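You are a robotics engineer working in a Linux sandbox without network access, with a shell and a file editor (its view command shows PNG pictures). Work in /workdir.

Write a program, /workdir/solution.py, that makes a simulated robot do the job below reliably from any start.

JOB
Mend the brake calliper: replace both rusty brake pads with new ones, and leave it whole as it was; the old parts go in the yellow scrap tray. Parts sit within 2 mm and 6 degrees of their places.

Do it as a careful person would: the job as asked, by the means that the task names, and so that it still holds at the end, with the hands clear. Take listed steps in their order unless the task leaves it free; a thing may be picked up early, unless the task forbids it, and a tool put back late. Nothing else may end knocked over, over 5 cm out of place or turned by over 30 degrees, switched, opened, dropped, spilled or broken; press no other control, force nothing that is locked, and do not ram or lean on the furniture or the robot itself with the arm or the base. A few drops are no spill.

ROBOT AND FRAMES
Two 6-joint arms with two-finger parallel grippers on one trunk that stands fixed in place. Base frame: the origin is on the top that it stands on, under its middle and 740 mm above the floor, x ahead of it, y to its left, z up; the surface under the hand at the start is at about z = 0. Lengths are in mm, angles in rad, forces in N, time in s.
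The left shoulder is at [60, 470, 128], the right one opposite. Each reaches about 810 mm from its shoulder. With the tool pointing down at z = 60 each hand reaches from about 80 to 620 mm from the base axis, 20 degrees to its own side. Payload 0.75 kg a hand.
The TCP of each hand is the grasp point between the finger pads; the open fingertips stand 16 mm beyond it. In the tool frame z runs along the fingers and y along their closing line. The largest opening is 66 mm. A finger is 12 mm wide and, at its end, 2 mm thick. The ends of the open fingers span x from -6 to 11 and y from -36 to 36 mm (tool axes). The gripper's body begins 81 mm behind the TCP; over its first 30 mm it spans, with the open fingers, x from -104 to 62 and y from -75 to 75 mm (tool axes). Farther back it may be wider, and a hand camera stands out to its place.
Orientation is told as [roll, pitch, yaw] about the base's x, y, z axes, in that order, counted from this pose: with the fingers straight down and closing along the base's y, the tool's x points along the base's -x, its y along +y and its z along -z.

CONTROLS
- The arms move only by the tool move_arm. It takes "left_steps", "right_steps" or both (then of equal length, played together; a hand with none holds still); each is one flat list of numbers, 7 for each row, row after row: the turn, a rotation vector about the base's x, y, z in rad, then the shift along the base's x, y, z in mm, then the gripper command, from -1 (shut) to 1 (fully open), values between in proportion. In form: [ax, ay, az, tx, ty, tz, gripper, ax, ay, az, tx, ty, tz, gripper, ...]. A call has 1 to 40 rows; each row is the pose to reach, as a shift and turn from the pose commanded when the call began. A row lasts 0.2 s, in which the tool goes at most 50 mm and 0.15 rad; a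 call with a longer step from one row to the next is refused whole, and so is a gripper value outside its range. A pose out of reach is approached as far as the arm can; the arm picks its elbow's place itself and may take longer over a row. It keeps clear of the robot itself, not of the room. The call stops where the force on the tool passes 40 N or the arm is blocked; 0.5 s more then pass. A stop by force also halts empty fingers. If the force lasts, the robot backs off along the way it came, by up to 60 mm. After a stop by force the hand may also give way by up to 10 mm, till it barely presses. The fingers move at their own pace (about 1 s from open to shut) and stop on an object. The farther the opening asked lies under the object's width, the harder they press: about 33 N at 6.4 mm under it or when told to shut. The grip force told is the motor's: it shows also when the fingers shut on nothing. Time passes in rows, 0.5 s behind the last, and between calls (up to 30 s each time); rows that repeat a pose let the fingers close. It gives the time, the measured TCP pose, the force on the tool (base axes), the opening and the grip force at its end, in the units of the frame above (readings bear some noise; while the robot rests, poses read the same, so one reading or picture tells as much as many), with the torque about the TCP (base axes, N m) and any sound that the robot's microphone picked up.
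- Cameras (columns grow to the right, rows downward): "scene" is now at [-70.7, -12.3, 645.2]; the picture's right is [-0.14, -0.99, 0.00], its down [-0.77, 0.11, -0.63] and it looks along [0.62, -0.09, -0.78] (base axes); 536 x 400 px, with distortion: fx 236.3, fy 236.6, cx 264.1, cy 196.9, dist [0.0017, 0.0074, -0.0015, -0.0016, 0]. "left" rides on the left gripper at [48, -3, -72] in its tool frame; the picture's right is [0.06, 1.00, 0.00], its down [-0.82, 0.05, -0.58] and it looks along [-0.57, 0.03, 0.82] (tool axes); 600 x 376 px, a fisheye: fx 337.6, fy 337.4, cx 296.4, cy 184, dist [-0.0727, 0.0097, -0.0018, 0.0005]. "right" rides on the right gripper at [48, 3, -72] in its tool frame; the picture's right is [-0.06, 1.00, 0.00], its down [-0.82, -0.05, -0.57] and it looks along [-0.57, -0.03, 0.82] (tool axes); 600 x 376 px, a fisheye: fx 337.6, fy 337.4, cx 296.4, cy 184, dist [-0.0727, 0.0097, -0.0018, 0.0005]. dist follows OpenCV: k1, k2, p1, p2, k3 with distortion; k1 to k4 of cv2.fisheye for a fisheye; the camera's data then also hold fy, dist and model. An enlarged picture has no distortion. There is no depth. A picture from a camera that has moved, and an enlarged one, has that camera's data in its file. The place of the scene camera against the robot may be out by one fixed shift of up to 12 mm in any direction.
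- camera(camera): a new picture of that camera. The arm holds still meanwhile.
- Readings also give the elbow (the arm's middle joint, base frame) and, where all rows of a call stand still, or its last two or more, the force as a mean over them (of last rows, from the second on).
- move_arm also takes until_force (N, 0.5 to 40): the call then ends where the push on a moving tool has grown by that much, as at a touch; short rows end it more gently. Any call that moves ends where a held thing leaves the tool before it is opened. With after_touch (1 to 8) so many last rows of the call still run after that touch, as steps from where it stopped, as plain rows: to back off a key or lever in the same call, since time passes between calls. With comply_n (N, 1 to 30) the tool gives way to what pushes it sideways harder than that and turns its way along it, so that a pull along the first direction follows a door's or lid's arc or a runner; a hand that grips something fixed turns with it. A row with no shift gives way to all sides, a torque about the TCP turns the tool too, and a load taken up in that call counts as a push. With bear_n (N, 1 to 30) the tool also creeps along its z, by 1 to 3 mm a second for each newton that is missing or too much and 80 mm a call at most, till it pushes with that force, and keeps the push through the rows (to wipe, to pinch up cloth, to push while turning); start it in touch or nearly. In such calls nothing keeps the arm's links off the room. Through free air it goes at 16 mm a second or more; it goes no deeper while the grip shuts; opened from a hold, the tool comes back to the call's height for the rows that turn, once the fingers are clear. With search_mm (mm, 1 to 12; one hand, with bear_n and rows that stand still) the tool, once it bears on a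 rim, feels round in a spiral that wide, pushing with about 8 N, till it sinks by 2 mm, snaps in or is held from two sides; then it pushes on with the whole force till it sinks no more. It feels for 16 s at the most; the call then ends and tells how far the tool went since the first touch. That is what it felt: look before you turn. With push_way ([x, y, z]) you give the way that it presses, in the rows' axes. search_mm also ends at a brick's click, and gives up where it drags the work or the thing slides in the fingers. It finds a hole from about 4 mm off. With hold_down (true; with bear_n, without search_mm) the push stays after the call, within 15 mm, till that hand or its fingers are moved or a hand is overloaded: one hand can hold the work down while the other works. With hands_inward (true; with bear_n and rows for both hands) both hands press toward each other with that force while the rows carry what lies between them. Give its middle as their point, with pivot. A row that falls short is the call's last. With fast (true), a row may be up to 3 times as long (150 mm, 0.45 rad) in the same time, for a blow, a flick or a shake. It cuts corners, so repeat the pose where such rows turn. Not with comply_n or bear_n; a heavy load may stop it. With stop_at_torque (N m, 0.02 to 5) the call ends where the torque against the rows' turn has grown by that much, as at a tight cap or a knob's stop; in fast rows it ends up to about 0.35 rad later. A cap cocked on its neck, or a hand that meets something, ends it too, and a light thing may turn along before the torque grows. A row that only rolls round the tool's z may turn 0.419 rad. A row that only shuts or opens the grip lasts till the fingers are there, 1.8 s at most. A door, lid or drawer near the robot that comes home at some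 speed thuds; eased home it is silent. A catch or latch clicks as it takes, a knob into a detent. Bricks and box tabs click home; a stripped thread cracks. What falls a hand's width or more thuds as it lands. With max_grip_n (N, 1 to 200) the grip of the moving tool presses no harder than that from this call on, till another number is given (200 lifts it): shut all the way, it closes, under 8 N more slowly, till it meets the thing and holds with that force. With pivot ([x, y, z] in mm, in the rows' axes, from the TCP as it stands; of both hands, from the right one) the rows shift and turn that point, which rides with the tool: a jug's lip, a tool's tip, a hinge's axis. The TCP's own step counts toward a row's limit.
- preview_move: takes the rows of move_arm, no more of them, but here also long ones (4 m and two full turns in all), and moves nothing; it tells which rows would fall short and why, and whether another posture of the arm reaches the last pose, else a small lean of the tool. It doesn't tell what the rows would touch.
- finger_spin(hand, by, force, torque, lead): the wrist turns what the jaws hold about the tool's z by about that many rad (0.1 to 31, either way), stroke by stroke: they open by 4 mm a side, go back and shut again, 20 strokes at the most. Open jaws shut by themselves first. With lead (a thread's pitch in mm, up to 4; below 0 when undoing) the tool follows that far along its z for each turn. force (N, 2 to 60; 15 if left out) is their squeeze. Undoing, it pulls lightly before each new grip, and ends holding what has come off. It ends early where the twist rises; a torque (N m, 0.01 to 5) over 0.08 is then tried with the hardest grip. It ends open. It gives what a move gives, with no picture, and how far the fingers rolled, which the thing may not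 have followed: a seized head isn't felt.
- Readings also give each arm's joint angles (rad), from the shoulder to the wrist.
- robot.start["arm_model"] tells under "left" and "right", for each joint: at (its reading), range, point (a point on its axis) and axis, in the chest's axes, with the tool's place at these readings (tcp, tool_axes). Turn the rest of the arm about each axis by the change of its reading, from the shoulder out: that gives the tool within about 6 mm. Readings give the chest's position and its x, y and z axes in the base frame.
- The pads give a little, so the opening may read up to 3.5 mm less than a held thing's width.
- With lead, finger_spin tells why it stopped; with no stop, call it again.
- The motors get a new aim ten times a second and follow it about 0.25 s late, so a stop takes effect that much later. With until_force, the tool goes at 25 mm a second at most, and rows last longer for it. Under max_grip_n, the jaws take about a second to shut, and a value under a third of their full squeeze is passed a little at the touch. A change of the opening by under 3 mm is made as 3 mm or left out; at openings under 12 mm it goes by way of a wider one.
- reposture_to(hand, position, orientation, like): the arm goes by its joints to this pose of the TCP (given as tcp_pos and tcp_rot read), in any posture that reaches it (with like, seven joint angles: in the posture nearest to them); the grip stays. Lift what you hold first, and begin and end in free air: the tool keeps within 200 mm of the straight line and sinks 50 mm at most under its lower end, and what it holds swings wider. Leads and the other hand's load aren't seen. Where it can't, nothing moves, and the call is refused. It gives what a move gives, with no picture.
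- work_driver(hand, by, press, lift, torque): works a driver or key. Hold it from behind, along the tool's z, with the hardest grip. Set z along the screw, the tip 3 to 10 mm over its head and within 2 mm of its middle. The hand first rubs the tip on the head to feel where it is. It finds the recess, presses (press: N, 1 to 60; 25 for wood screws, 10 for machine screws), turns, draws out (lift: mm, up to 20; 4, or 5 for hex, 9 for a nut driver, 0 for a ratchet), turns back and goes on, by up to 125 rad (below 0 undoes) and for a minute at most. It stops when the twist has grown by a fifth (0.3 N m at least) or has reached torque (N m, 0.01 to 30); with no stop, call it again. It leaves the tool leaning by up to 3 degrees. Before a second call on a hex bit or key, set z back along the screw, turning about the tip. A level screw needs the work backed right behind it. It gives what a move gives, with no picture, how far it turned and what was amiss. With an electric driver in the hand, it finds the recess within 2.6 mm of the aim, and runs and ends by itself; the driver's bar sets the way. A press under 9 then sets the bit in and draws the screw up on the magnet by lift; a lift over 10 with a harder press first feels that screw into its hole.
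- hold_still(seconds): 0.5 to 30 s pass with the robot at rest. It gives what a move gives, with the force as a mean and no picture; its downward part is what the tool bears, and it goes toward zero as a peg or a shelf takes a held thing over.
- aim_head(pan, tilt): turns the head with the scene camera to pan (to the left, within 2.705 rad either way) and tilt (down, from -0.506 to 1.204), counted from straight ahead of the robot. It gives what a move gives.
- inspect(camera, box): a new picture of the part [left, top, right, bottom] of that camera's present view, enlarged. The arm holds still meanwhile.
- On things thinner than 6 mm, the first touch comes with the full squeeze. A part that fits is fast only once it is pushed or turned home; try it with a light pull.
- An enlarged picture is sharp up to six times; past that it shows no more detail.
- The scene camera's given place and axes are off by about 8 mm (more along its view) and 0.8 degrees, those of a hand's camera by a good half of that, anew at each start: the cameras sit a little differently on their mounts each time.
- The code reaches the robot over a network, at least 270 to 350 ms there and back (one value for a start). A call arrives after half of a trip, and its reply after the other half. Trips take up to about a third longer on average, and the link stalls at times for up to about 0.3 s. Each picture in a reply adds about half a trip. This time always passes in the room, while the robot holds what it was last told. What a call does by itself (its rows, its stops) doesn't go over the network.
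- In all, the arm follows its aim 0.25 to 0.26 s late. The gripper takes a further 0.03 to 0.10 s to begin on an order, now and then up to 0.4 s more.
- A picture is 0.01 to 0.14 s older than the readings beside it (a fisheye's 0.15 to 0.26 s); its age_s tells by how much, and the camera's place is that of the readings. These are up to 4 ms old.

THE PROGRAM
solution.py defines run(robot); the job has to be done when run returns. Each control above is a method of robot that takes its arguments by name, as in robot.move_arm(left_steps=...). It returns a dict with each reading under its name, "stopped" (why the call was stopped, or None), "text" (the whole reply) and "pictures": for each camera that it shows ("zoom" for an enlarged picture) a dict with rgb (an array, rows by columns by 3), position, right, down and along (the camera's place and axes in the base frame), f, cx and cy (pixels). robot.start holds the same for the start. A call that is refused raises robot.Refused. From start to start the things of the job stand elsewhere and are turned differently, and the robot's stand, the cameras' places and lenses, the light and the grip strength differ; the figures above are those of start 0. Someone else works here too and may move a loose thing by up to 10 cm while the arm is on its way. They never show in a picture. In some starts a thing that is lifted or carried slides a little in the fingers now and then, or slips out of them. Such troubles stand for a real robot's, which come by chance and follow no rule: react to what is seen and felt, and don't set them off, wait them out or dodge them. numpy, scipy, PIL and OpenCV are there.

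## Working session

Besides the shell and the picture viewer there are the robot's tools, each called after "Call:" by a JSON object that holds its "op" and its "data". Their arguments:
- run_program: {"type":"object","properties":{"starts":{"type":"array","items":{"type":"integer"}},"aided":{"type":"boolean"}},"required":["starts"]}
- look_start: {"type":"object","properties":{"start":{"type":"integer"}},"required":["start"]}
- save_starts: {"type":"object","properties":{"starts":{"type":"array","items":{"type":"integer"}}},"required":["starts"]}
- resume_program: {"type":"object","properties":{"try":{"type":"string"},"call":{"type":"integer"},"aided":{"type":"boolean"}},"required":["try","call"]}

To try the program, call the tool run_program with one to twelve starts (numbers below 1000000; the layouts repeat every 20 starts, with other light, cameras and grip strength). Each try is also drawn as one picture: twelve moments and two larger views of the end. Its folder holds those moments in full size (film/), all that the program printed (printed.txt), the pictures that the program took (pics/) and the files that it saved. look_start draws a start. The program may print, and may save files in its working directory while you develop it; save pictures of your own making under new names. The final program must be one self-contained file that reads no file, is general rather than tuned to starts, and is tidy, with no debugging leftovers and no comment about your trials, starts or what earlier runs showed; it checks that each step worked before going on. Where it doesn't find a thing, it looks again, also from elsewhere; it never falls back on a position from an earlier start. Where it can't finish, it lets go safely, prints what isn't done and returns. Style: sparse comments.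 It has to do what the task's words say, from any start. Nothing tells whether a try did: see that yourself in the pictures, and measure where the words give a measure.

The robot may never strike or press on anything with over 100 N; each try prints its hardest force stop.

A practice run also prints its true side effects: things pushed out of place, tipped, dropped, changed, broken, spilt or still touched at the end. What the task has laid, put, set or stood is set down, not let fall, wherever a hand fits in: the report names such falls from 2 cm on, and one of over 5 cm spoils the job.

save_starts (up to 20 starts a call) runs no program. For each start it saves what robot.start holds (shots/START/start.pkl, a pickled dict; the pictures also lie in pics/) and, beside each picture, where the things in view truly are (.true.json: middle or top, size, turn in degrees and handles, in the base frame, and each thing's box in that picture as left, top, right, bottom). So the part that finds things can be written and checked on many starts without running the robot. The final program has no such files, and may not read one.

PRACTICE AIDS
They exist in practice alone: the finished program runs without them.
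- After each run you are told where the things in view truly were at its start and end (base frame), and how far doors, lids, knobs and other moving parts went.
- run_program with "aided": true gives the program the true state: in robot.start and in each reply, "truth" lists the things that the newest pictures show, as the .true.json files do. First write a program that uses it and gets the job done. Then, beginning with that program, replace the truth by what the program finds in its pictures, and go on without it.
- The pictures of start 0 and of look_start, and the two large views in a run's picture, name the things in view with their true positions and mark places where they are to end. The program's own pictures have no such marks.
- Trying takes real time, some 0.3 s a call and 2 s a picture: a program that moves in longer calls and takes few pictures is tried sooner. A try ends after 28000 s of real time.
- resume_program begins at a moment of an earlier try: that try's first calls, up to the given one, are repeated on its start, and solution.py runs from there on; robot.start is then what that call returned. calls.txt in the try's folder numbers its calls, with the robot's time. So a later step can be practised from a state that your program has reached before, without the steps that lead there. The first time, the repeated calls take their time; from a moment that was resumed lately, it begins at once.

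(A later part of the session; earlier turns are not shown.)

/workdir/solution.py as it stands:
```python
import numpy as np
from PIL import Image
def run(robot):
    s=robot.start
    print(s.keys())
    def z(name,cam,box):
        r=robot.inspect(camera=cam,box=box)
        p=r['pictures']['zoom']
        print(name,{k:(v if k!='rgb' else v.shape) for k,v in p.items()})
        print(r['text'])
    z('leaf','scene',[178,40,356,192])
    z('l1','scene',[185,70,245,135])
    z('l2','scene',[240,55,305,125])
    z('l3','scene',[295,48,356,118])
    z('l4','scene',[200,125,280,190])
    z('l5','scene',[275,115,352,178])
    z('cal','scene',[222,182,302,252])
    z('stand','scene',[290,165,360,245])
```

Call:
{"op": "run_program", "data": {"starts": [3], "aided": true}}

```text
start 3: the program ran to its end; ended at 5 s after 8 calls; force stops 0; side effects: none; picture: runs/002_start3/film.png
truly, at the start (base frame, mm): new brake pad middle [197.0, -232.0, 31.0], turned 66.0 degrees; new brake pad middle [178.0, -275.0, 31.0], turned -114.0 degrees; pad pin middle [145.0, -77.0, 81.0], turned -90.0 degrees; rusty brake pad middle [145.0, -64.0, 66.0], turned 90.0 degrees; rusty brake pad middle [145.0, -76.0, 66.0], turned -90.0 degrees; yellow scrap tray top [125.0, 150.0, 4.0], turned -90.0 degrees; leaflet middle [371.0, -180.0, 133.0], turned -90.0 degrees; spring bolt middle [175.0, 635.0, 15.0], turned -90.0 degrees; slide guide middle [224.0, -600.0, 9.0], turned 0.0 degrees; pad stand middle [188.0, -253.0, 10.0], turned -114.0 degrees; spring bolt middle [135.0, 635.0, 15.0], turned -90.0 degrees; roller weight middle [154.0, -616.0, 16.0], turned -180.0 degrees; slide guide middle [224.0, -650.0, 9.0], turned 0.0 degrees; bolt block middle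 [115.0, 635.0, 8.0], turned -90.0 degrees; spring bolt middle [95.0, 635.0, 15.0], turned -90.0 degrees; roller weight middle [97.0, -616.0, 16.0], turned 0.0 degrees
truly, at the end (base frame, mm): new brake pad middle [197.0, -232.0, 31.0], turned 66.0 degrees; new brake pad middle [178.0, -275.0, 31.0], turned -114.0 degrees; pad pin middle [145.0, -77.0, 81.0], turned -90.0 degrees; rusty brake pad middle [145.0, -64.0, 66.0], turned 90.0 degrees; rusty brake pad middle [145.0, -76.0, 66.0], turned -90.0 degrees; yellow scrap tray top [125.0, 150.0, 4.0], turned -90.0 degrees; leaflet middle [371.0, -180.0, 133.0], turned -90.0 degrees; spring bolt middle [175.0, 635.0, 15.0], turned -90.0 degrees; slide guide middle [224.0, -600.0, 9.0], turned 0.0 degrees; pad stand middle [188.0, -253.0, 10.0], turned -114.0 degrees; spring bolt middle [135.0, 635.0, 15.0], turned -90.0 degrees; roller weight middle [154.0, -616.0, 16.0], turned -180.0 degrees; slide guide middle [224.0, -650.0, 9.0], turned 0.0 degrees; bolt block middle [115.0, 635.0, 8.0], turned -90.0 degrees; spring bolt middle [95.0, 635.0, 15.0], turned -90.0 degrees; roller weight middle [97.0, -616.0, 16.0], turned 0.0 degrees
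on', 'chest axes', 'head pan, tilt', 'truth', 'pictures', 'arm_model'])
leaf {'position': array([-88.8, -18.3, 628.3]), 'right': array([-0.2495, -0.9684,  0.    ]), 'down': array([-0.8617,  0.222 , -0.4563]), 'along': array([ 0.4419, -0.1138, -0.8898]), 'f': 648.0, 'cx': 259.9, 'cy': 408.2, 'age_s': 0.045, 'rgb': (396, 536, 3)}
2.62 times; it has an f, cx and cy of its own
l1 {'position': array([-88.8, -18.3, 628.3]), 'right': array([-0.2494, -0.9684,  0.    ]), 'down': array([-0.8617,  0.222 , -0.4563]), 'along': array([ 0.4419, -0.1138, -0.8898]), 'f': 1515.5, 'cx': 567.2, 'cy': 773.0, 'age_s': 0.038, 'rgb': (396, 536, 3)}
6.12 times; it has an f, cx and cy of its own
l2 {'position': array([-88.8, -18.3, 628.3]), 'right': array([-0.2494, -0.9684,  0.    ]), 'down': array([-0.8617,  0.222 , -0.4563]), 'along': array([ 0.4419, -0.1138, -0.8898]), 'f': 1407.9, 'cx': 219.9, 'cy': 803.3, 'age_s': 0.042, 'rgb': (396, 536, 3)}
5.69 times; it has an f, cx and cy of its own
l3 {'position': array([-88.8, -18.3, 628.3]), 'right': array([-0.2494, -0.9684,  0.    ]), 'down': array([-0.8617,  0.222 , -0.4563]), 'along': array([ 0.4419, -0.1138, -0.8898]), 'f': 1409.6, 'cx': -82.0, 'cy': 843.6, 'age_s': 0.028, 'rgb': (396, 536, 3)}
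5.70 times; it has an f, cx and cy of its own
l4 {'position': array([-88.8, -18.3, 628.3]), 'right': array([-0.2494, -0.9684,  0.    ]), 'down': array([-0.8617,  0.222 , -0.4563]), 'along': array([ 0.4419, -0.1138, -0.8898]), 'f': 1509.7, 'cx': 414.7, 'cy': 437.2, 'age_s': 0.035, 'rgb': (396, 536, 3)}
6.10 times; it has an f, cx and cy of its own
l5 {'position': array([-88.8, -18.3, 628.3]), 'right': array([-0.2494, -0.9684,  0.    ]), 'down': array([-0.8617,  0.222 , -0.4563]), 'along': array([ 0.4419, -0.1138, -0.8898]), 'f': 1559.2, 'cx': -43.5, 'cy': 514.3, 'age_s': 0.038, 'rgb': (396, 536, 3)}
6.30 times; it has an f, cx and cy of its own
cal {'position': array([-88.8, -18.3, 628.3]), 'right': array([-0.2494, -0.9684,  0.    ]), 'down': array([-0.8617,  0.222 , -0.4563]), 'along': array([ 0.4419, -0.1138, -0.8898]), 'f': 1397.9, 'cx': 279.5, 'cy': 84.0, 'age_s': 0.034, 'rgb': (396, 536, 3)}
5.65 times; it has an f, cx and cy of its own
stand {'position': array([-88.8, -18.3, 628.3]), 'right': array([-0.2494, -0.9684,  0.    ]), 'down': array([-0.8617,  0.222 , -0.4563]), 'along': array([ 0.4419, -0.1138, -0.8898]), 'f': 1223.9, 'cx': -33.7, 'cy': 157.4, 'age_s': 0.054, 'rgb': (396, 536, 3)}
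4.95 times; it has an f, cx and cy of its own
```

```bash
cd /workdir; ls -R runs/002_start3 | head -60; cat runs/002_start3/calls.txt; python3 -c "
from PIL import Image
import glob
fs=sorted(glob.glob('runs/002_start3/pics/*zoom*.png'))
print(fs)
W=Image.new('RGB',(536*3,400*3))
for i,f in enumerate(fs): W.paste(Image.open(f),((i%3)*536,(i//3)*400))
W.save('/tmp/m.png')
"
```

```text
runs/002_start3:
calls.txt
film
film.png
pics
printed.txt
solution.py

runs/002_start3/film:
00_0s.png
01_0s.png
02_0s.png
03_0s.png
04_0s.png
05_0s.png
06_5s.png
07_5s.png
08_5s.png
09_5s.png
10_5s.png
11_5s.png

runs/002_start3/pics:
000_left.json
000_left.png
000_right.json
000_right.png
000_scene.json
000_scene.png
001_zoom.json
001_zoom.png
002_zoom.json
002_zoom.png
003_zoom.json
003_zoom.png
004_zoom.json
004_zoom.png
005_zoom.json
005_zoom.png
006_zoom.json
006_zoom.png
007_zoom.json
007_zoom.png
008_zoom.json
008_zoom.png
1 0.2 s inspect
2 0.8 s inspect
3 1.4 s inspect
4 2.0 s inspect
5 2.5 s inspect
6 3.1 s inspect
7 3.7 s inspect
8 4.3 s inspect
['runs/002_start3/pics/001_zoom.png', 'runs/002_start3/pics/002_zoom.png', 'runs/002_start3/pics/003_zoom.png', 'runs/002_start3/pics/004_zoom.png', 'runs/002_start3/pics/005_zoom.png', 'runs/002_start3/pics/006_zoom.png', 'runs/002_start3/pics/007_zoom.png', 'runs/002_start3/pics/008_zoom.png']
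```

View /tmp/m.png

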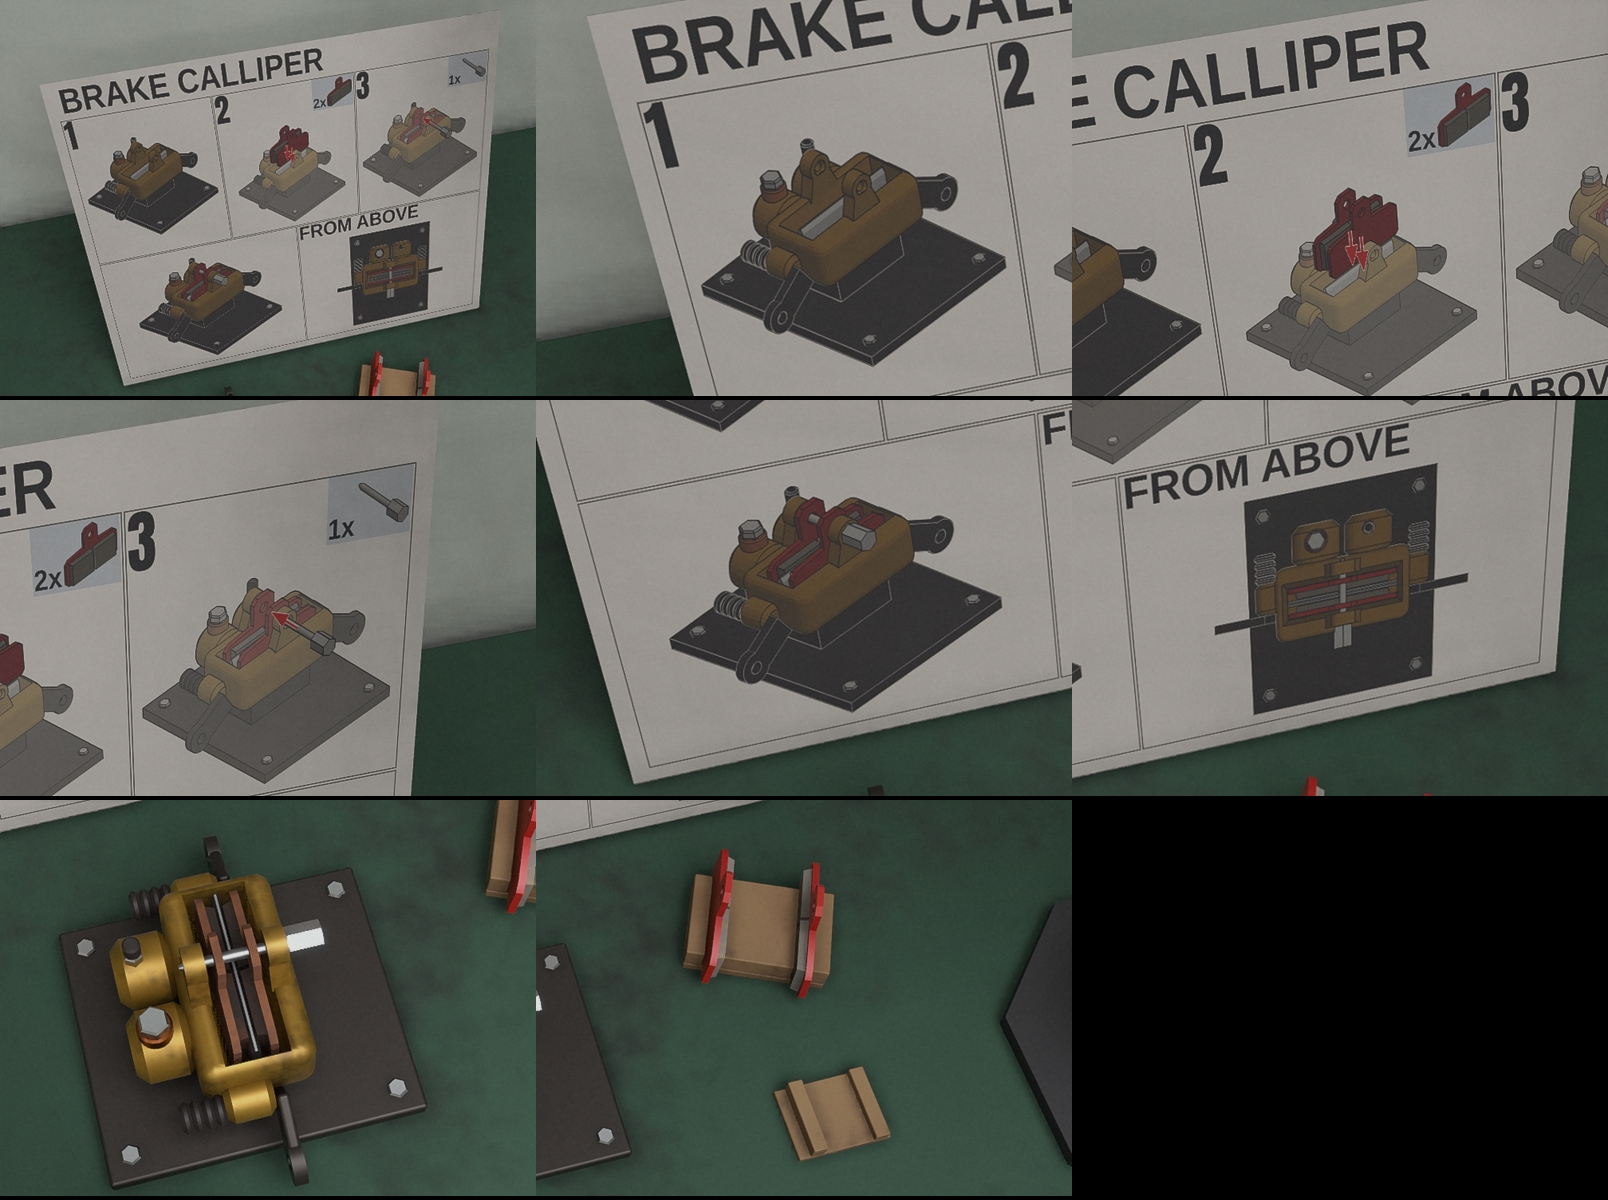

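```bash
cd /workdir; mkdir -p dev; cat > dev/lib0.py <<'EOF'
import numpy as np, pickle
from scipy.spatial.transform import Rotation as Rot
R0=np.diag([-1.,1.,-1.])
def rpy(r): return Rot.from_euler('xyz',r).as_matrix()@R0
class A:
    def __init__(s,robot):
        s.r=robot; s.last=robot.start; s.g={'left':1.,'right':1.}; s.log=[]
    def pose(s,h):
        return np.array(s.last[h+'_tcp_pos'],float), rpy(s.last[h+'_tcp_rot'])
    def keep(s,tag,r):
        if 'right_tcp_pos' in r: s.last=r
        s.log.append((tag,{k:v for k,v in r.items()},{k:v for k,v in s.last.items() if k!='pictures'}))
        return r
    def rel(s,h,d,w=(0,0,0),g=None,step=30,hold=0,**k):
        d=np.array(d,float); w=np.array(w,float)
        if g is not None: s.g[h]=g
        n=int(max(1,np.ceil(np.linalg.norm(d)/step),np.ceil(np.linalg.norm(w)/0.12)))
        rows=[]
        for i in list(range(1,n+1))+[n]*hold: rows+=list(w*i/n)+list(d*i/n)+[s.g[h]]
        r=s.r.move_arm(**{h+'_steps':[float(x) for x in rows]},**k)
        return s.keep('move',r)
    def go(s,h,p,R,**k):
        p0,Ra=s.pose(h)
        r=s.rel(h,np.array(p)-p0,Rot.from_matrix(R@Ra.T).as_rotvec(),**k)
        p1,R1=s.pose(h)
        print('go',h,np.round(p,1),'err',np.round(p1-p,1),np.round(np.degrees(Rot.from_matrix(R1@R.T).as_rotvec()),2),'F',r[h+'_wrist_force'],r['stopped'],list(r['pictures']))
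        return r
    def cam(s,c,tag=''): return s.keep('cam '+tag,s.r.camera(camera=c))
    def zoom(s,c,box,tag=''): return s.keep('zoom '+tag,s.r.inspect(camera=c,box=[int(b) for b in box]))
    def save(s): pickle.dump(s.log,open('log.pkl','wb'))
def truth(d,name):
    return [t for t in d['truth'] if t['name']==name]
EOF
cat dev/lib0.py > solution.py; cat >> solution.py <<'EOF'
def run(robot):
    a=A(robot)
    print(robot.start['truth'])
    c=np.array([245,-70,0.])
    r=a.rel('left',[0,200,0]); print(r['text'])
    for p,e in [((0,0,170),(0,0,0)),((0,0,170),(0,0,0)),((0,0,120),(0,0,0)),((0,0,120),(0,0,0)),((0,-40,150),(0,0,1.57)),((0,-40,150),(0,0,1.57)),((0,-40,110),(0,0,1.57)),((0,-70,110),(0,0,1.57)),((0,-40,170),(0,0,0)),((40,0,170),(0,0,0))]:
        r=a.go('right',c+p,rpy(e))
        print(r['right_joint angles'])
        a.cam('right')
    print(r['text'])
    r=a.cam('right'); print(r['text'], r.keys())
    a.zoom('right',[150,0,450,188])
    a.save()
EOF
```

```text
(no output)
```

Call:
{"op": "run_program", "data": {"starts": [0], "aided": true}}

```text
start 0: the program ran to its end; ended at 26 s after 23 calls; force stops 0; side effects: none; picture: runs/003_start0/film.png
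truly, at the start (base frame, mm): new brake pad middle [249.0, -272.0, 31.0], turned 81.0 degrees; new brake pad middle [241.0, -319.0, 31.0], turned -99.0 degrees; pad pin middle [245.0, -77.0, 81.0], turned -90.0 degrees; rusty brake pad middle [245.0, -64.0, 66.0], turned 90.0 degrees; rusty brake pad middle [245.0, -76.0, 66.0], turned -90.0 degrees; yellow scrap tray top [225.0, 150.0, 4.0], turned -90.0 degrees; scrap tray middle [225.0, 150.0, 14.0], turned -90.0 degrees; leaflet middle [478.0, -204.0, 133.0], turned -85.0 degrees; pad stand middle [245.0, -296.0, 10.0], turned -99.0 degrees; pin rest middle [175.0, -256.0, 7.0], turned -90.0 degrees; slide guide middle [324.0, -600.0, 9.0], turned 0.0 degrees; roller weight middle [254.0, -616.0, 16.0], turned -180.0 degrees; roller weight middle [197.0, -616.0, 16.0], turned 0.0 degrees; slide guide middle [324.0, -650.0, 9.0], turned 0.0 degrees; roller weight middle [254.0, -660.0, 16.0], turned -180.0 degrees; roller weight middle [197.0, -660.0, 16.0], turned 0.0 degrees
truly, at the end (base frame, mm): new brake pad middle [249.0, -272.0, 31.0], turned 81.0 degrees; new brake pad middle [241.0, -319.0, 31.0], turned -99.0 degrees; pad pin middle [245.0, -77.0, 81.0], turned -90.0 degrees; rusty brake pad middle [245.0, -64.0, 66.0], turned 90.0 degrees; rusty brake pad middle [245.0, -76.0, 66.0], turned -90.0 degrees; yellow scrap tray top [225.0, 150.0, 4.0], turned -90.0 degrees; leaflet middle [478.0, -204.0, 133.0], turned -85.0 degrees; scrap tray middle [225.0, 150.0, 14.0], turned -90.0 degrees; pin rest middle [175.0, -256.0, 7.0], turned -90.0 degrees; pad stand middle [245.0, -296.0, 10.0], turned -99.0 degrees
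[50.9, -474.0, 434.2]
left joints allow a turn about the tool's z of: [3.84, -2.094]
chest position: [0.1, -0.2, 127.9]
chest axes: [[1.0, 0.0, 0.0], [0.0, 1.0, 0.0], [0.0, 0.0, 1.0]]
head pan, tilt: [-0.136, 0.89]
go right [245. -70. 170.] err [-2.1 -5.2 -3.6] [-1.09  0.17 -0.11] F [-2.7, -8.0, -1.3] None []
[1.138, 0.283, 0.0, 1.4, -0.003, 1.478, 1.14]
go right [245. -70. 170.] err [0.2 0.4 0. ] [ 0.11 -0.17 -0.11] F [-3.3, -6.6, -2.2] None []
[1.138, 0.288, 0.0, 1.381, -0.002, 1.47, 1.14]
go right [245. -70. 120.] err [1.6 3.1 5.2] [ 0.92 -0.57  0.  ] F [0.4, 1.0, 3.0] None []
[1.138, 0.312, 0.0, 1.496, -0.002, 1.316, 1.138]
go right [245. -70. 120.] err [-0.6  0.4 -0.8] [-0.11  0.11 -0.11] F [0.7, 2.0, 1.9] None []
[1.138, 0.319, 0.0, 1.504, 0.002, 1.319, 1.138]
go right [ 245. -110.  150.] err [-2.7  3.  -8.5] [-1.38  1.2   0.21] F [3.4, 7.9, -0.1] None []
[1.101, 0.208, 0.0, 1.592, 0.007, 1.374, -0.475]
go right [ 245. -110.  150.] err [-0.7 -1.1  0.5] [-0.23  0.17  0.34] F [3.4, 7.6, 0.9] None []
[1.096, 0.175, 0.0, 1.606, 0.0, 1.365, -0.482]
go right [ 245. -110.  110.] err [-0.1 -2.   9.3] [ 1.2  -0.51  0.22] F [-0.4, 0.5, 2.0] None []
[1.093, 0.183, 0.0, 1.703, 0.002, 1.232, -0.482]
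go right [ 245. -140.  110.] err [ 0.2  0.5 -7.6] [-0.8  0.4 -0.4] F [3.2, 6.6, 0.2] None []
[1.061, 0.152, 0.0, 1.806, 0.0, 1.199, -0.503]
go right [ 245. -110.  170.] err [ 3.3 -4.1  1.9] [-2.12 -0.69  0.1 ] F [-1.4, -6.6, -1.6] None []
[1.098, 0.175, 0.0, 1.536, -0.028, 1.459, 1.1]
go right [285. -70. 170.] err [-3.6  1.3 -0.8] [ 0.17 -0.29 -0.23] F [-4.2, -7.2, -2.5] None []
[1.068, 0.346, 0.0, 1.293, -0.003, 1.496, 1.072]
time: 24.5
left_tcp_pos: [286.7, 216.3, 249.2]
left_tcp_rot: [0.021, 0.014, -0.006]
left_wrist_force: [3.7, -5.8, 1.6]
left_moment: [-0.01, 0.01, 0.05]
left_grip_width: 66.0
left_grip_force: 0.0
left_joint angles: [0.845, -0.047, 0.0, 1.557, -0.003, 1.656, 0.836]
left_elbow: [90.0, 436.1, 430.0]
right_tcp_pos: [281.4, -68.7, 169.2]
right_tcp_rot: [0.003, -0.005, -0.004]
right_wrist_force: [-4.2, -7.2, -2.5]
right_moment: [0.07, -0.06, -0.07]
right_grip_width: 66.0
right_grip_force: 0.1
right_joint angles: [1.068, 0.346, 0.0, 1.293, -0.003, 1.496, 1.072]
right_elbow: [136.0, -331.8, 390.0]
right joints allow a turn about the tool's z of: [1.92, -4.014]
chest position: [0.1, -0.2, 127.9]
chest axes: [[1.0, 0.0, 0.0], [0.0, 1.0, 0.0], [0.0, 0.0, 1.0]]
head pan, tilt: [-0.136, 0.89]
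taken dict_keys(['stopped', 'text', 'taken', 'truth', 'pictures'])
```

```bash
cd /workdir; cat > dev/mont.py <<'EOF'
import sys,glob
from PIL import Image, ImageDraw
def mont(fs,cols=3,out='/tmp/m.png',scale=1.0):
    ims=[Image.open(f).convert('RGB') for f in fs]
    w=int(max(i.width for i in ims)*scale); h=int(max(i.height for i in ims)*scale)
    W=Image.new('RGB',(w*cols,h*((len(ims)+cols-1)//cols)))
    for k,(im,f) in enumerate(zip(ims,fs)):
        if scale!=1: im=im.resize((int(im.width*scale),int(im.height*scale)),Image.LANCZOS)
        ImageDraw.Draw(im).text((3,3),f.split('/')[-1],fill=(255,0,255))
        W.paste(im,((k%cols)*w,(k//cols)*h))
    W.save(out)
if __name__=='__main__':
    cols=int(sys.argv[1]); sc=float(sys.argv[2]); mont(sys.argv[3:],cols,scale=sc)
EOF
ls runs/003_start0 runs/003_start0/pics; python3 dev/mont.py 3 1 $(ls runs/003_start0/pics/*.png | grep -v 000_ | sed -n '1p;3p;5p;7,10p;12p')
```

```text
runs/003_start0:
calls.txt
film
film.png
log.pkl
pics
printed.txt
solution.py

runs/003_start0/pics:
000_left.json
000_left.png
000_right.json
000_right.png
000_scene.json
000_scene.png
004_right.json
004_right.png
006_right.json
006_right.png
008_right.json
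008_right.png
010_right.json
010_right.png
013_right.json
013_right.png
015_right.json
015_right.png
017_right.json
017_right.png
019_right.json
019_right.png
022_right.json
022_right.png
024_right.json
024_right.png
025_right.json
025_right.png
026_zoom.json
026_zoom.png
```

View /tmp/m.png

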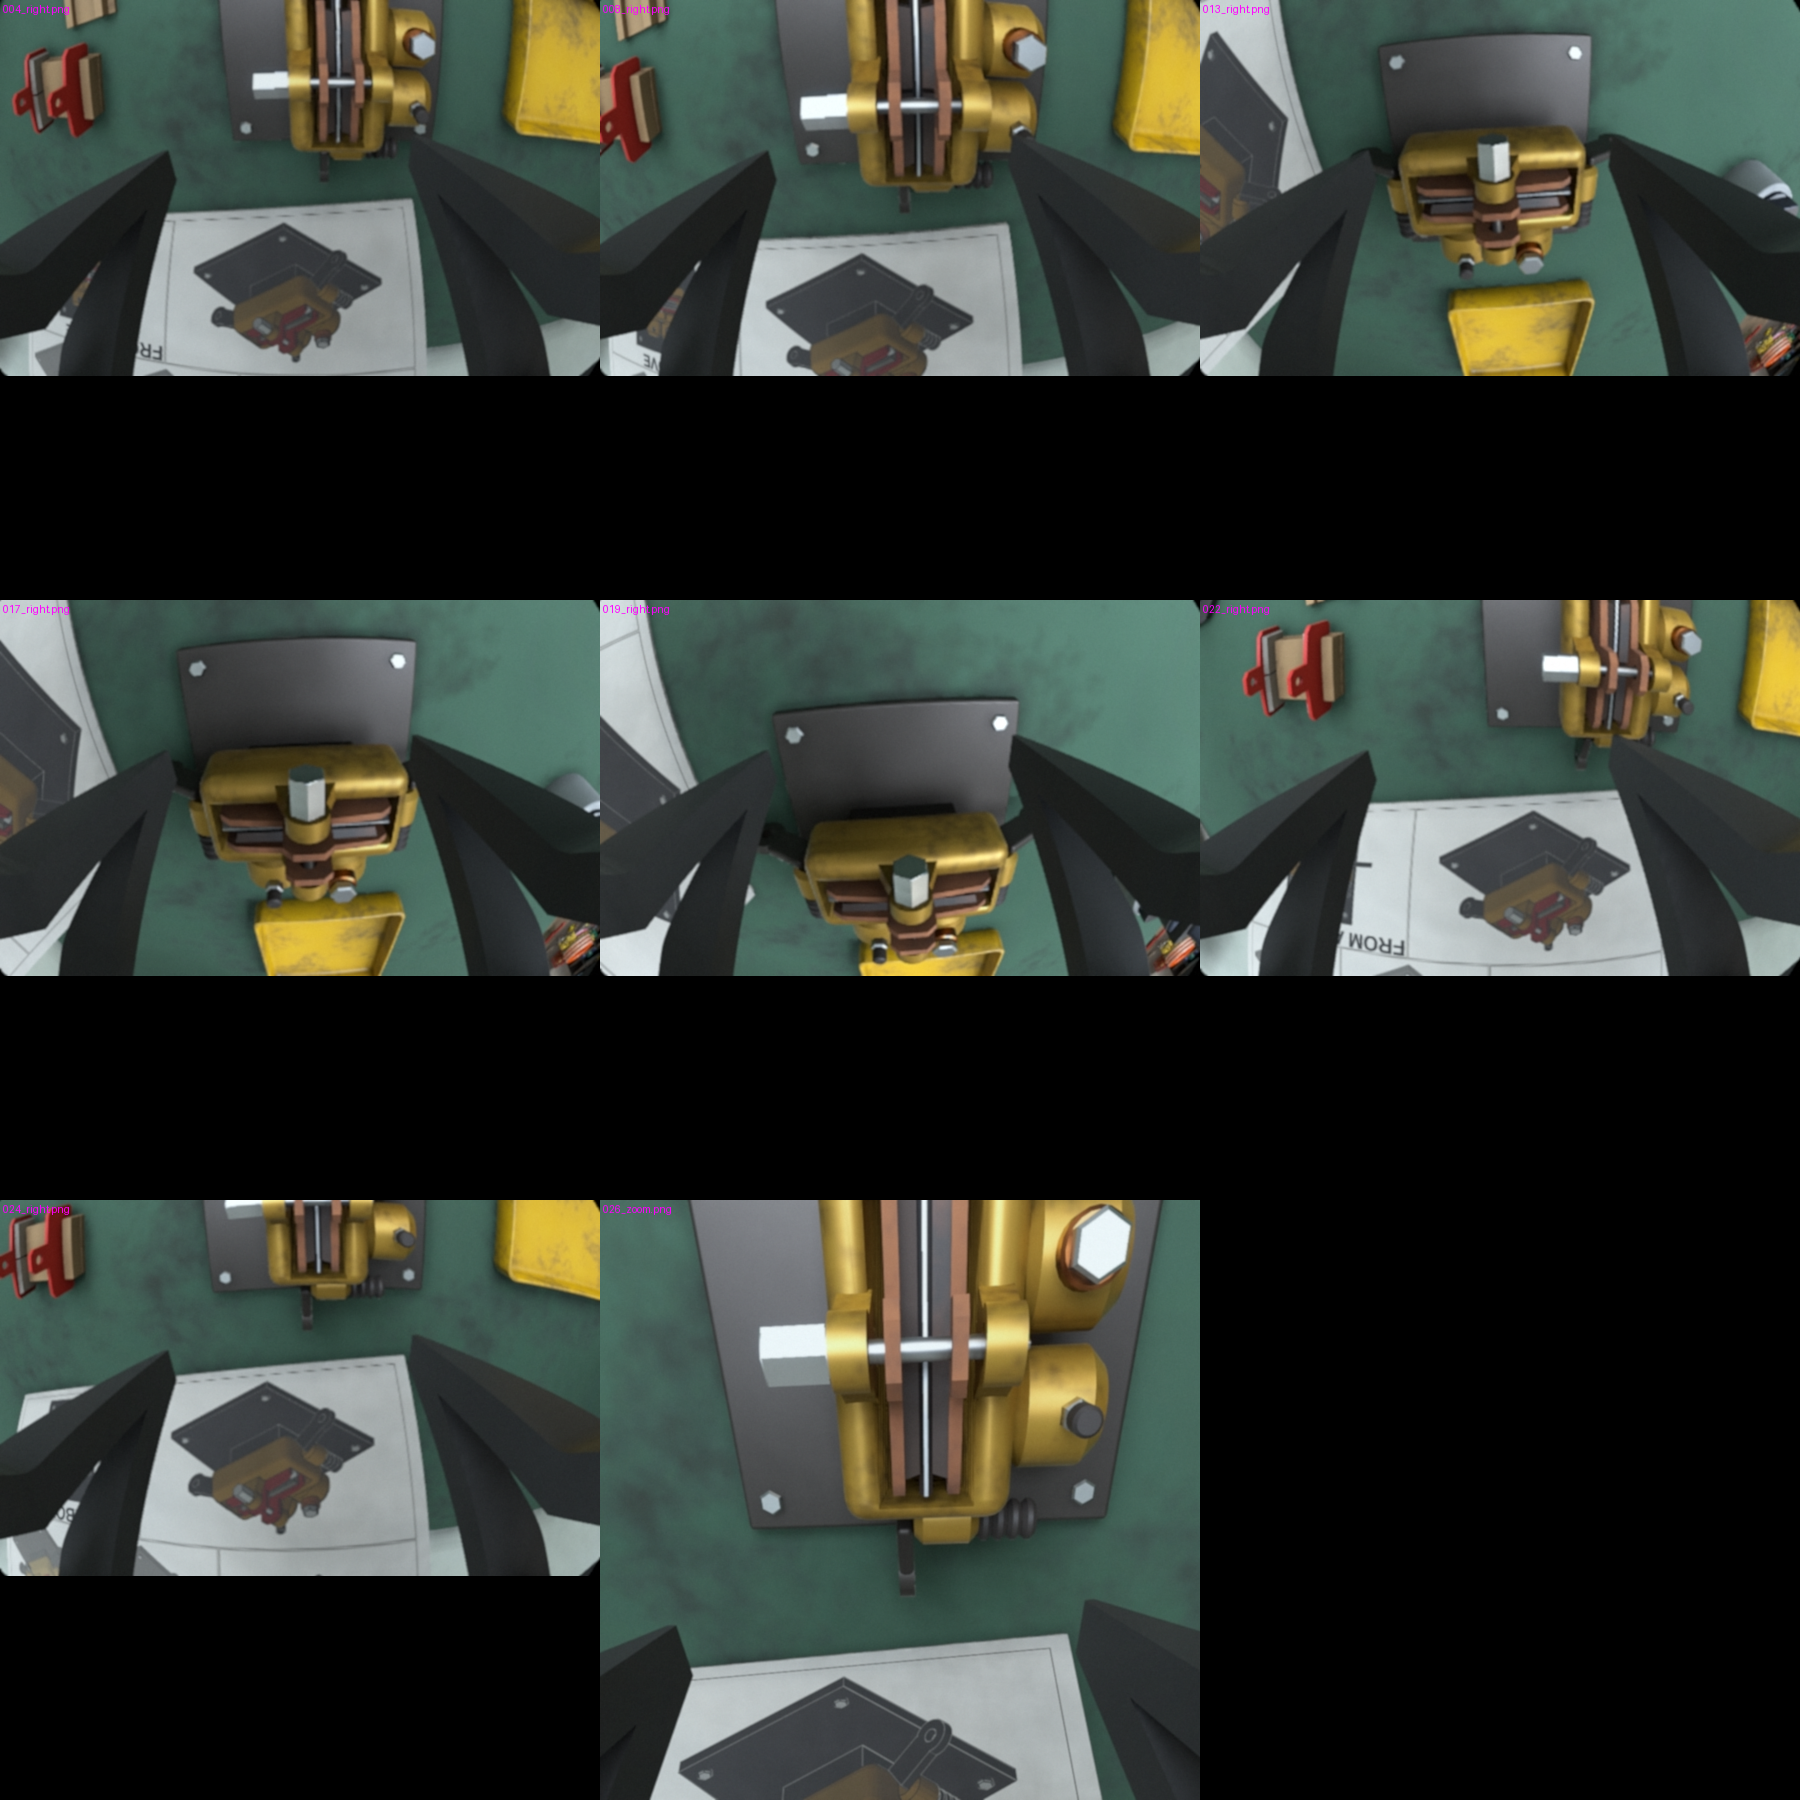

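```bash
cd /workdir; cat runs/003_start0/pics/026_zoom.json; echo; cat runs/003_start0/pics/025_right.json; echo; cat runs/003_start0/calls.txt | head -30; python3 -c "
import pickle
L=pickle.load(open('runs/003_start0/log.pkl','rb'))
print(L[-1][1]['text']); print(L[-1][1]['truth']); print(L[-3][1].keys())
"
cat dev/lib0.py > solution.py; cat >> solution.py <<'EOF'
def look(a,h,tgt,cam_dir,dist,tag,half=70,n=2):
    # camera placed at tgt - dist*dir ; tool orientation given
    pass
def proj(p,X):
    v=np.array(X)-p['position']; x,y,z=v@p['right'],v@p['down'],v@p['along']
    r=np.hypot(x,y); th=np.arctan2(r,z); k=p['dist']; td=th*(1+k[0]*th**2+k[1]*th**4+k[2]*th**6+k[3]*th**8)
    return p['cx']+p['f']*td*x/r, p['cy']+p['fy']*td*y/r
def run(robot):
    a=A(robot)
    c=np.array([245,-70,0.])
    r=a.rel('left',[0,250,0])
    def zoomat(X,half,tag):
        p=a.cam('right',tag)['pictures']['right']
        u,v=proj(p,X)
        a.zoom('right',[max(0,u-half),max(0,v-half),min(600,u+half),min(376,v+half)],tag)
    def view(tgt,yaw,pitch,dist,half,tag):
        R=Rot.from_euler('z',yaw).as_matrix()@Rot.from_euler('y',pitch).as_matrix()@R0
        al=R@np.array([-0.57,-0.03,0.82]); dn=R@np.array([-0.82,-0.05,-0.57])
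        d=al-0.25*dn; d/=np.linalg.norm(d)
        p=np.array(tgt)-d*dist-R@np.array([48,3,-72.])
        a.go('right',p,R); a.go('right',p,R)
        zoomat(tgt,half,tag)
    T=c+[0,0,50]
    a.go('right',[245,-150,200],rpy((0,0,0)))
    view(T,0,0.25,200,130,'c')
    view(T,0,0,200,130,'c')
    view(T,0,-0.4,200,130,'c')
    view(T,0.6,-0.4,200,130,'c')
    view(T,1.2,-0.4,200,130,'c')
    view(T,1.57,-0.7,200,130,'c')
    view(T+[0,0,25],1.57,-0.7,160,70,'c')
    view(T,1.57,0,200,130,'c')
    view(T,2.2,-0.3,200,130,'c')
    view(T,1.57,0.25,200,130,'c')
    view(T,0.6,0.1,200,130,'c')
    view(T,-0.6,-0.2,200,130,'c')
    view(T,-1.2,0.0,200,130,'c')
    a.go('right',[245,-200,200],rpy((0,0,0)))
    S=np.array([245,-296,30.])
    view(S,0,0.25,170,100,'s')
    view(S,-0.157,-0.2,170,100,'s')
    view(S,-0.7,-0.3,170,100,'s')
    view(S,-1.5,-0.4,170,100,'s')
    view(S,0.7,-0.1,170,100,'s')
    view(S,1.4,0.1,170,100,'s')
    P=np.array([175,-256,7.])
    view(P,1.57,0.2,170,80,'p')
    view(P,0,0.2,170,80,'p')
    view(P,-1,-0.2,170,80,'p')
    a.go('right',[300,-364,300],rpy((0,0,0)))
    a.zoom('scene',[235,215,305,275],'sc')
    a.save()
EOF
```

```text
{"position": [233.8, -64.7, 238.8], "right": [0.0628, 0.998, 0.0026], "down": [0.8129, -0.0527, 0.5802], "along": [0.5792, -0.0343, -0.8145], "f": 530.8, "cx": 291.1, "cy": 481.5, "age_s": 0.202}
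{"position": [233.8, -64.7, 238.8], "right": [0.0628, 0.998, 0.0027], "down": [0.8128, -0.0527, 0.5802], "along": [0.5792, -0.0342, -0.8145], "f": 337.6, "cx": 296.4, "cy": 184.0, "fy": 337.4, "dist": [-0.0727, 0.0097, -0.0018, 0.0005], "model": "fisheye", "age_s": 0.2}
1 2.1 s move_arm
2 5.3 s move_arm
3 5.6 s camera
4 6.8 s move_arm
5 7.2 s camera
6 8.6 s move_arm
7 8.8 s camera
8 10.0 s move_arm
9 10.3 s camera
10 14.1 s move_arm
11 14.3 s camera
12 15.5 s move_arm
13 15.8 s camera
14 17.2 s move_arm
15 17.5 s camera
16 18.6 s move_arm
17 18.9 s camera
18 22.8 s move_arm
19 23.2 s camera
20 24.5 s move_arm
21 24.8 s camera
22 25.3 s camera
23 25.7 s inspect
1.57 times; it has an f, cx and cy of its own
[{'name': 'new brake pad', 'centre': [249.0, -272.0, 31.0], 'size': [8.0, 76.0, 51.0], 'yaw': 81.0, 'tilt': 3, 'foot_top_z': [6.0, 57.0]}, {'name': 'new brake pad', 'centre': [241.0, -319.0, 31.0], 'size': [8.0, 76.0, 51.0], 'yaw': -99.0, 'tilt': 3, 'foot_top_z': [6.0, 57.0]}, {'name': 'pad pin', 'centre': [245.0, -77.0, 81.0], 'size': [14.0, 12.0, 63.0], 'yaw': -90.0, 'tilt': 90, 'foot_top_z': [74.0, 88.0]}, {'name': 'rusty brake pad', 'centre': [245.0, -64.0, 66.0], 'size': [8.0, 76.0, 51.0], 'yaw': 90.0, 'tilt': 1, 'foot_top_z': [40.0, 91.0]}, {'name': 'rusty brake pad', 'centre': [245.0, -76.0, 66.0], 'size': [8.0, 76.0, 51.0], 'yaw': -90.0, 'tilt': 1, 'foot_top_z': [40.0, 91.0]}, {'name': 'yellow scrap tray', 'top': [225.0, 150.0, 4.0], 'size': [156.0, 116.0], 'yaw': -90.0}, {'name': 'leaflet', 'centre': [478.0, -204.0, 133.0], 'size': [420.0, 193.0, 265.0], 'yaw': -85.0, 'tilt': 0, 'foot_top_z': [0.0, 265.0]}, {'name': 'scrap tray', 'centre': [225.0, 150.0, 14.0], 'size': [170.0, 130.0, 28.0], 'yaw': -90.0, 'tilt': 0, 'foot_top_z': [0.0, 28.0]}, {'name': 'pin rest',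 'centre': [175.0, -256.0, 7.0], 'size': [52.0, 40.0, 14.0], 'yaw': -90.0, 'tilt': 0, 'foot_top_z': [0.0, 14.0]}, {'name': 'pad stand', 'centre': [245.0, -296.0, 10.0], 'size': [80.0, 52.0, 20.0], 'yaw': -99.0, 'tilt': 0, 'foot_top_z': [0.0, 20.0]}]
dict_keys(['stopped', 'text', 'taken', 'truth', 'pictures'])
```

Call:
{"op": "run_program", "data": {"starts": [0]}}

```text
start 0: the program ran to its end; ended at 101 s after 93 calls; force stops 0; side effects: none; picture: runs/004_start0/film.png
truly, at the start (base frame, mm): new brake pad middle [249.0, -272.0, 31.0], turned 81.0 degrees; new brake pad middle [241.0, -319.0, 31.0], turned -99.0 degrees; pad pin middle [245.0, -77.0, 81.0], turned -90.0 degrees; rusty brake pad middle [245.0, -64.0, 66.0], turned 90.0 degrees; rusty brake pad middle [245.0, -76.0, 66.0], turned -90.0 degrees; yellow scrap tray top [225.0, 150.0, 4.0], turned -90.0 degrees; scrap tray middle [225.0, 150.0, 14.0], turned -90.0 degrees; leaflet middle [478.0, -204.0, 133.0], turned -85.0 degrees; pad stand middle [245.0, -296.0, 10.0], turned -99.0 degrees; pin rest middle [175.0, -256.0, 7.0], turned -90.0 degrees; slide guide middle [324.0, -600.0, 9.0], turned 0.0 degrees; roller weight middle [254.0, -616.0, 16.0], turned -180.0 degrees; roller weight middle [197.0, -616.0, 16.0], turned 0.0 degrees; slide guide middle [324.0, -650.0, 9.0], turned 0.0 degrees; roller weight middle [254.0, -660.0, 16.0], turned -180.0 degrees; roller weight middle [197.0, -660.0, 16.0], turned 0.0 degrees
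truly, at the end (base frame, mm): new brake pad middle [249.0, -272.0, 31.0], turned 81.0 degrees; new brake pad middle [241.0, -319.0, 31.0], turned -99.0 degrees; pad pin middle [245.0, -77.0, 81.0], turned -90.0 degrees; rusty brake pad middle [245.0, -64.0, 66.0], turned 90.0 degrees; rusty brake pad middle [245.0, -76.0, 66.0], turned -90.0 degrees; yellow scrap tray top [225.0, 150.0, 4.0], turned -90.0 degrees; scrap tray middle [225.0, 150.0, 14.0], turned -90.0 degrees; pad stand middle [245.0, -296.0, 10.0], turned -99.0 degrees; leaflet middle [478.0, -204.0, 133.0], turned -85.0 degrees; pin rest middle [175.0, -256.0, 7.0], turned -90.0 degrees; slide guide middle [324.0, -600.0, 9.0], turned 0.0 degrees; roller weight middle [254.0, -616.0, 16.0], turned -180.0 degrees; roller weight middle [197.0, -616.0, 16.0], turned 0.0 degrees; slide guide middle [324.0, -650.0, 9.0], turned 0.0 degrees; roller weight middle [254.0, -660.0, 16.0], turned -180.0 degrees; roller weight middle [197.0, -660.0, 16.0], turned 0.0 degrees
.28] F [4.1, 9.6, 2.3] None []
go right [235.4 -76.1 166.7] err [ 0.6  0.4 -0.2] [-0.22 -0.08 -0.72] F [4.3, 9.7, 1.4] None []
go right [207.8 -44.1 158.1] err [ 1.2 -5.1  5.2] [-0.87 -1.28  0.57] F [-1.5, -9.1, -2.5] None []
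go right [207.8 -44.1 158.1] err [-1.3 -0.4  1. ] [-0.23 -0.33 -0.11] F [-2.1, -9.4, -1.6] None []
go right [237.1 -48.5 165. ] err [-1.9  3.3 -5. ] [-1.19 -0.59  0.23] F [0.3, 1.6, -0.6] None []
go right [237.1 -48.5 165. ] err [ 0.9  1.5 -2.3] [ 0.01  0.31 -0.86] F [3.8, 9.7, 1.6] None []
go right [ 245 -200  200] err [2.1 1.2 6.4] [0.28 2.29 0.17] F [4.2, 6.8, 2.6] None []
go right [ 254.6 -296.1  117.3] err [-1.3 -1.3  8.2] [ 0.56 -0.63 -0.14] F [0.6, 1.5, 1.9] None []
go right [ 254.6 -296.1  117.3] err [-0.3 -0.5 -0.3] [ 0.28  0.06 -0.01] F [1.0, 1.0, 2.2] None []
go right [ 216.  -291.5  112.8] err [ 1.3 -1.  -3.2] [-0.52  0.66 -0.01] F [3.2, 4.0, 0.5] None []
go right [ 216.  -291.5  112.8] err [ 0.5 -0.8 -0.1] [ 0.19 -0.21 -0.24] F [4.7, 3.5, 0.0] None []
go right [ 216.3 -272.   109.4] err [-1.7 -4.3 -0.5] [-0.7  -0.24  0.51] F [-0.8, -5.4, -1.3] None []
go right [ 216.3 -272.   109.4] err [-0.8  0.9  0.1] [-0.23 -0.11  0.08] F [-0.8, -5.3, -0.9] None []
go right [ 241.7 -251.   105.3] err [-1.   1.5  0.3] [-0.25 -0.55  0.57] F [-3.7, -5.8, -1.5] None []
go right [ 241.7 -251.   105.3] err [-0.4  0.7 -0.4] [-0.04 -0.27 -0.17] F [-3.0, -3.6, -0.4] None []
go right [ 229.1 -309.5  115.3] err [2.4 2.6 0.1] [-1.15  1.2  -0.7 ] F [2.0, 3.6, -0.5] None []
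go right [ 229.1 -309.5  115.3] err [-1.   0.   0.8] [-0.07  0.09  0.06] F [2.5, 5.4, 0.6] None []
go right [ 244.5 -299.5  117.7] err [-1.1 -4.7 -1.3] [ 0.73  0.8  -1.  ] F [-3.7, -4.1, -2.2] None []
go right [ 244.5 -299.5  117.7] err [ 0.8  0.3 -0.2] [-0.15  0.14  0.56] F [-2.0, -5.2, -1.4] None []
go right [ 175.1 -250.8   94.6] err [2.6 1.4 3.4] [ 0.57 -0.5   0.56] F [-0.2, -1.8, 0.1] None []
go right [ 175.1 -250.8   94.6] err [1.7 1.2 1.1] [ 0.06 -0.39 -0.09] F [1.3, -1.3, 1.3] None []
go right [ 180.2 -256.1   94.6] err [-3.1  1.6 -3.5] [-0.9   0.45  0.87] F [4.0, 5.4, -0.7] None []
go right [ 180.2 -256.1   94.6] err [-0.3 -0.1 -0.2] [ 0.17  0.11 -0.66] F [3.0, 5.2, -0.3] None []
go right [ 159.1 -231.4   89.8] err [ 1.5 -4.9 -0.8] [-0.87 -0.56  0.29] F [0.2, -5.6, -1.6] None []
go right [ 159.1 -231.4   89.8] err [0.4 0.  0.9] [-0.33 -0.54 -0.23] F [-0.2, -6.6, -0.3] None []
go right [ 300 -364  300] err [-1.9  6.  -2.9] [ 0.12  1.89 -0.4 ] F [-4.7, -1.6, -6.1] None []
```

```bash
cd /workdir; ls runs/004_start0/pics/*zoom.png | xargs -n1 basename | tr '\n' ' '; python3 dev/mont.py 3 1 $(ls runs/004_start0/pics/*zoom.png | sed -n '1,9p')
```

```text
007_zoom.png 012_zoom.png 016_zoom.png 021_zoom.png 026_zoom.png 030_zoom.png 035_zoom.png 040_zoom.png 044_zoom.png 049_zoom.png 054_zoom.png 059_zoom.png 063_zoom.png 069_zoom.png 074_zoom.png 078_zoom.png 083_zoom.png 088_zoom.png 093_zoom.png 097_zoom.png 102_zoom.png 107_zoom.png 109_zoom.png 
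```

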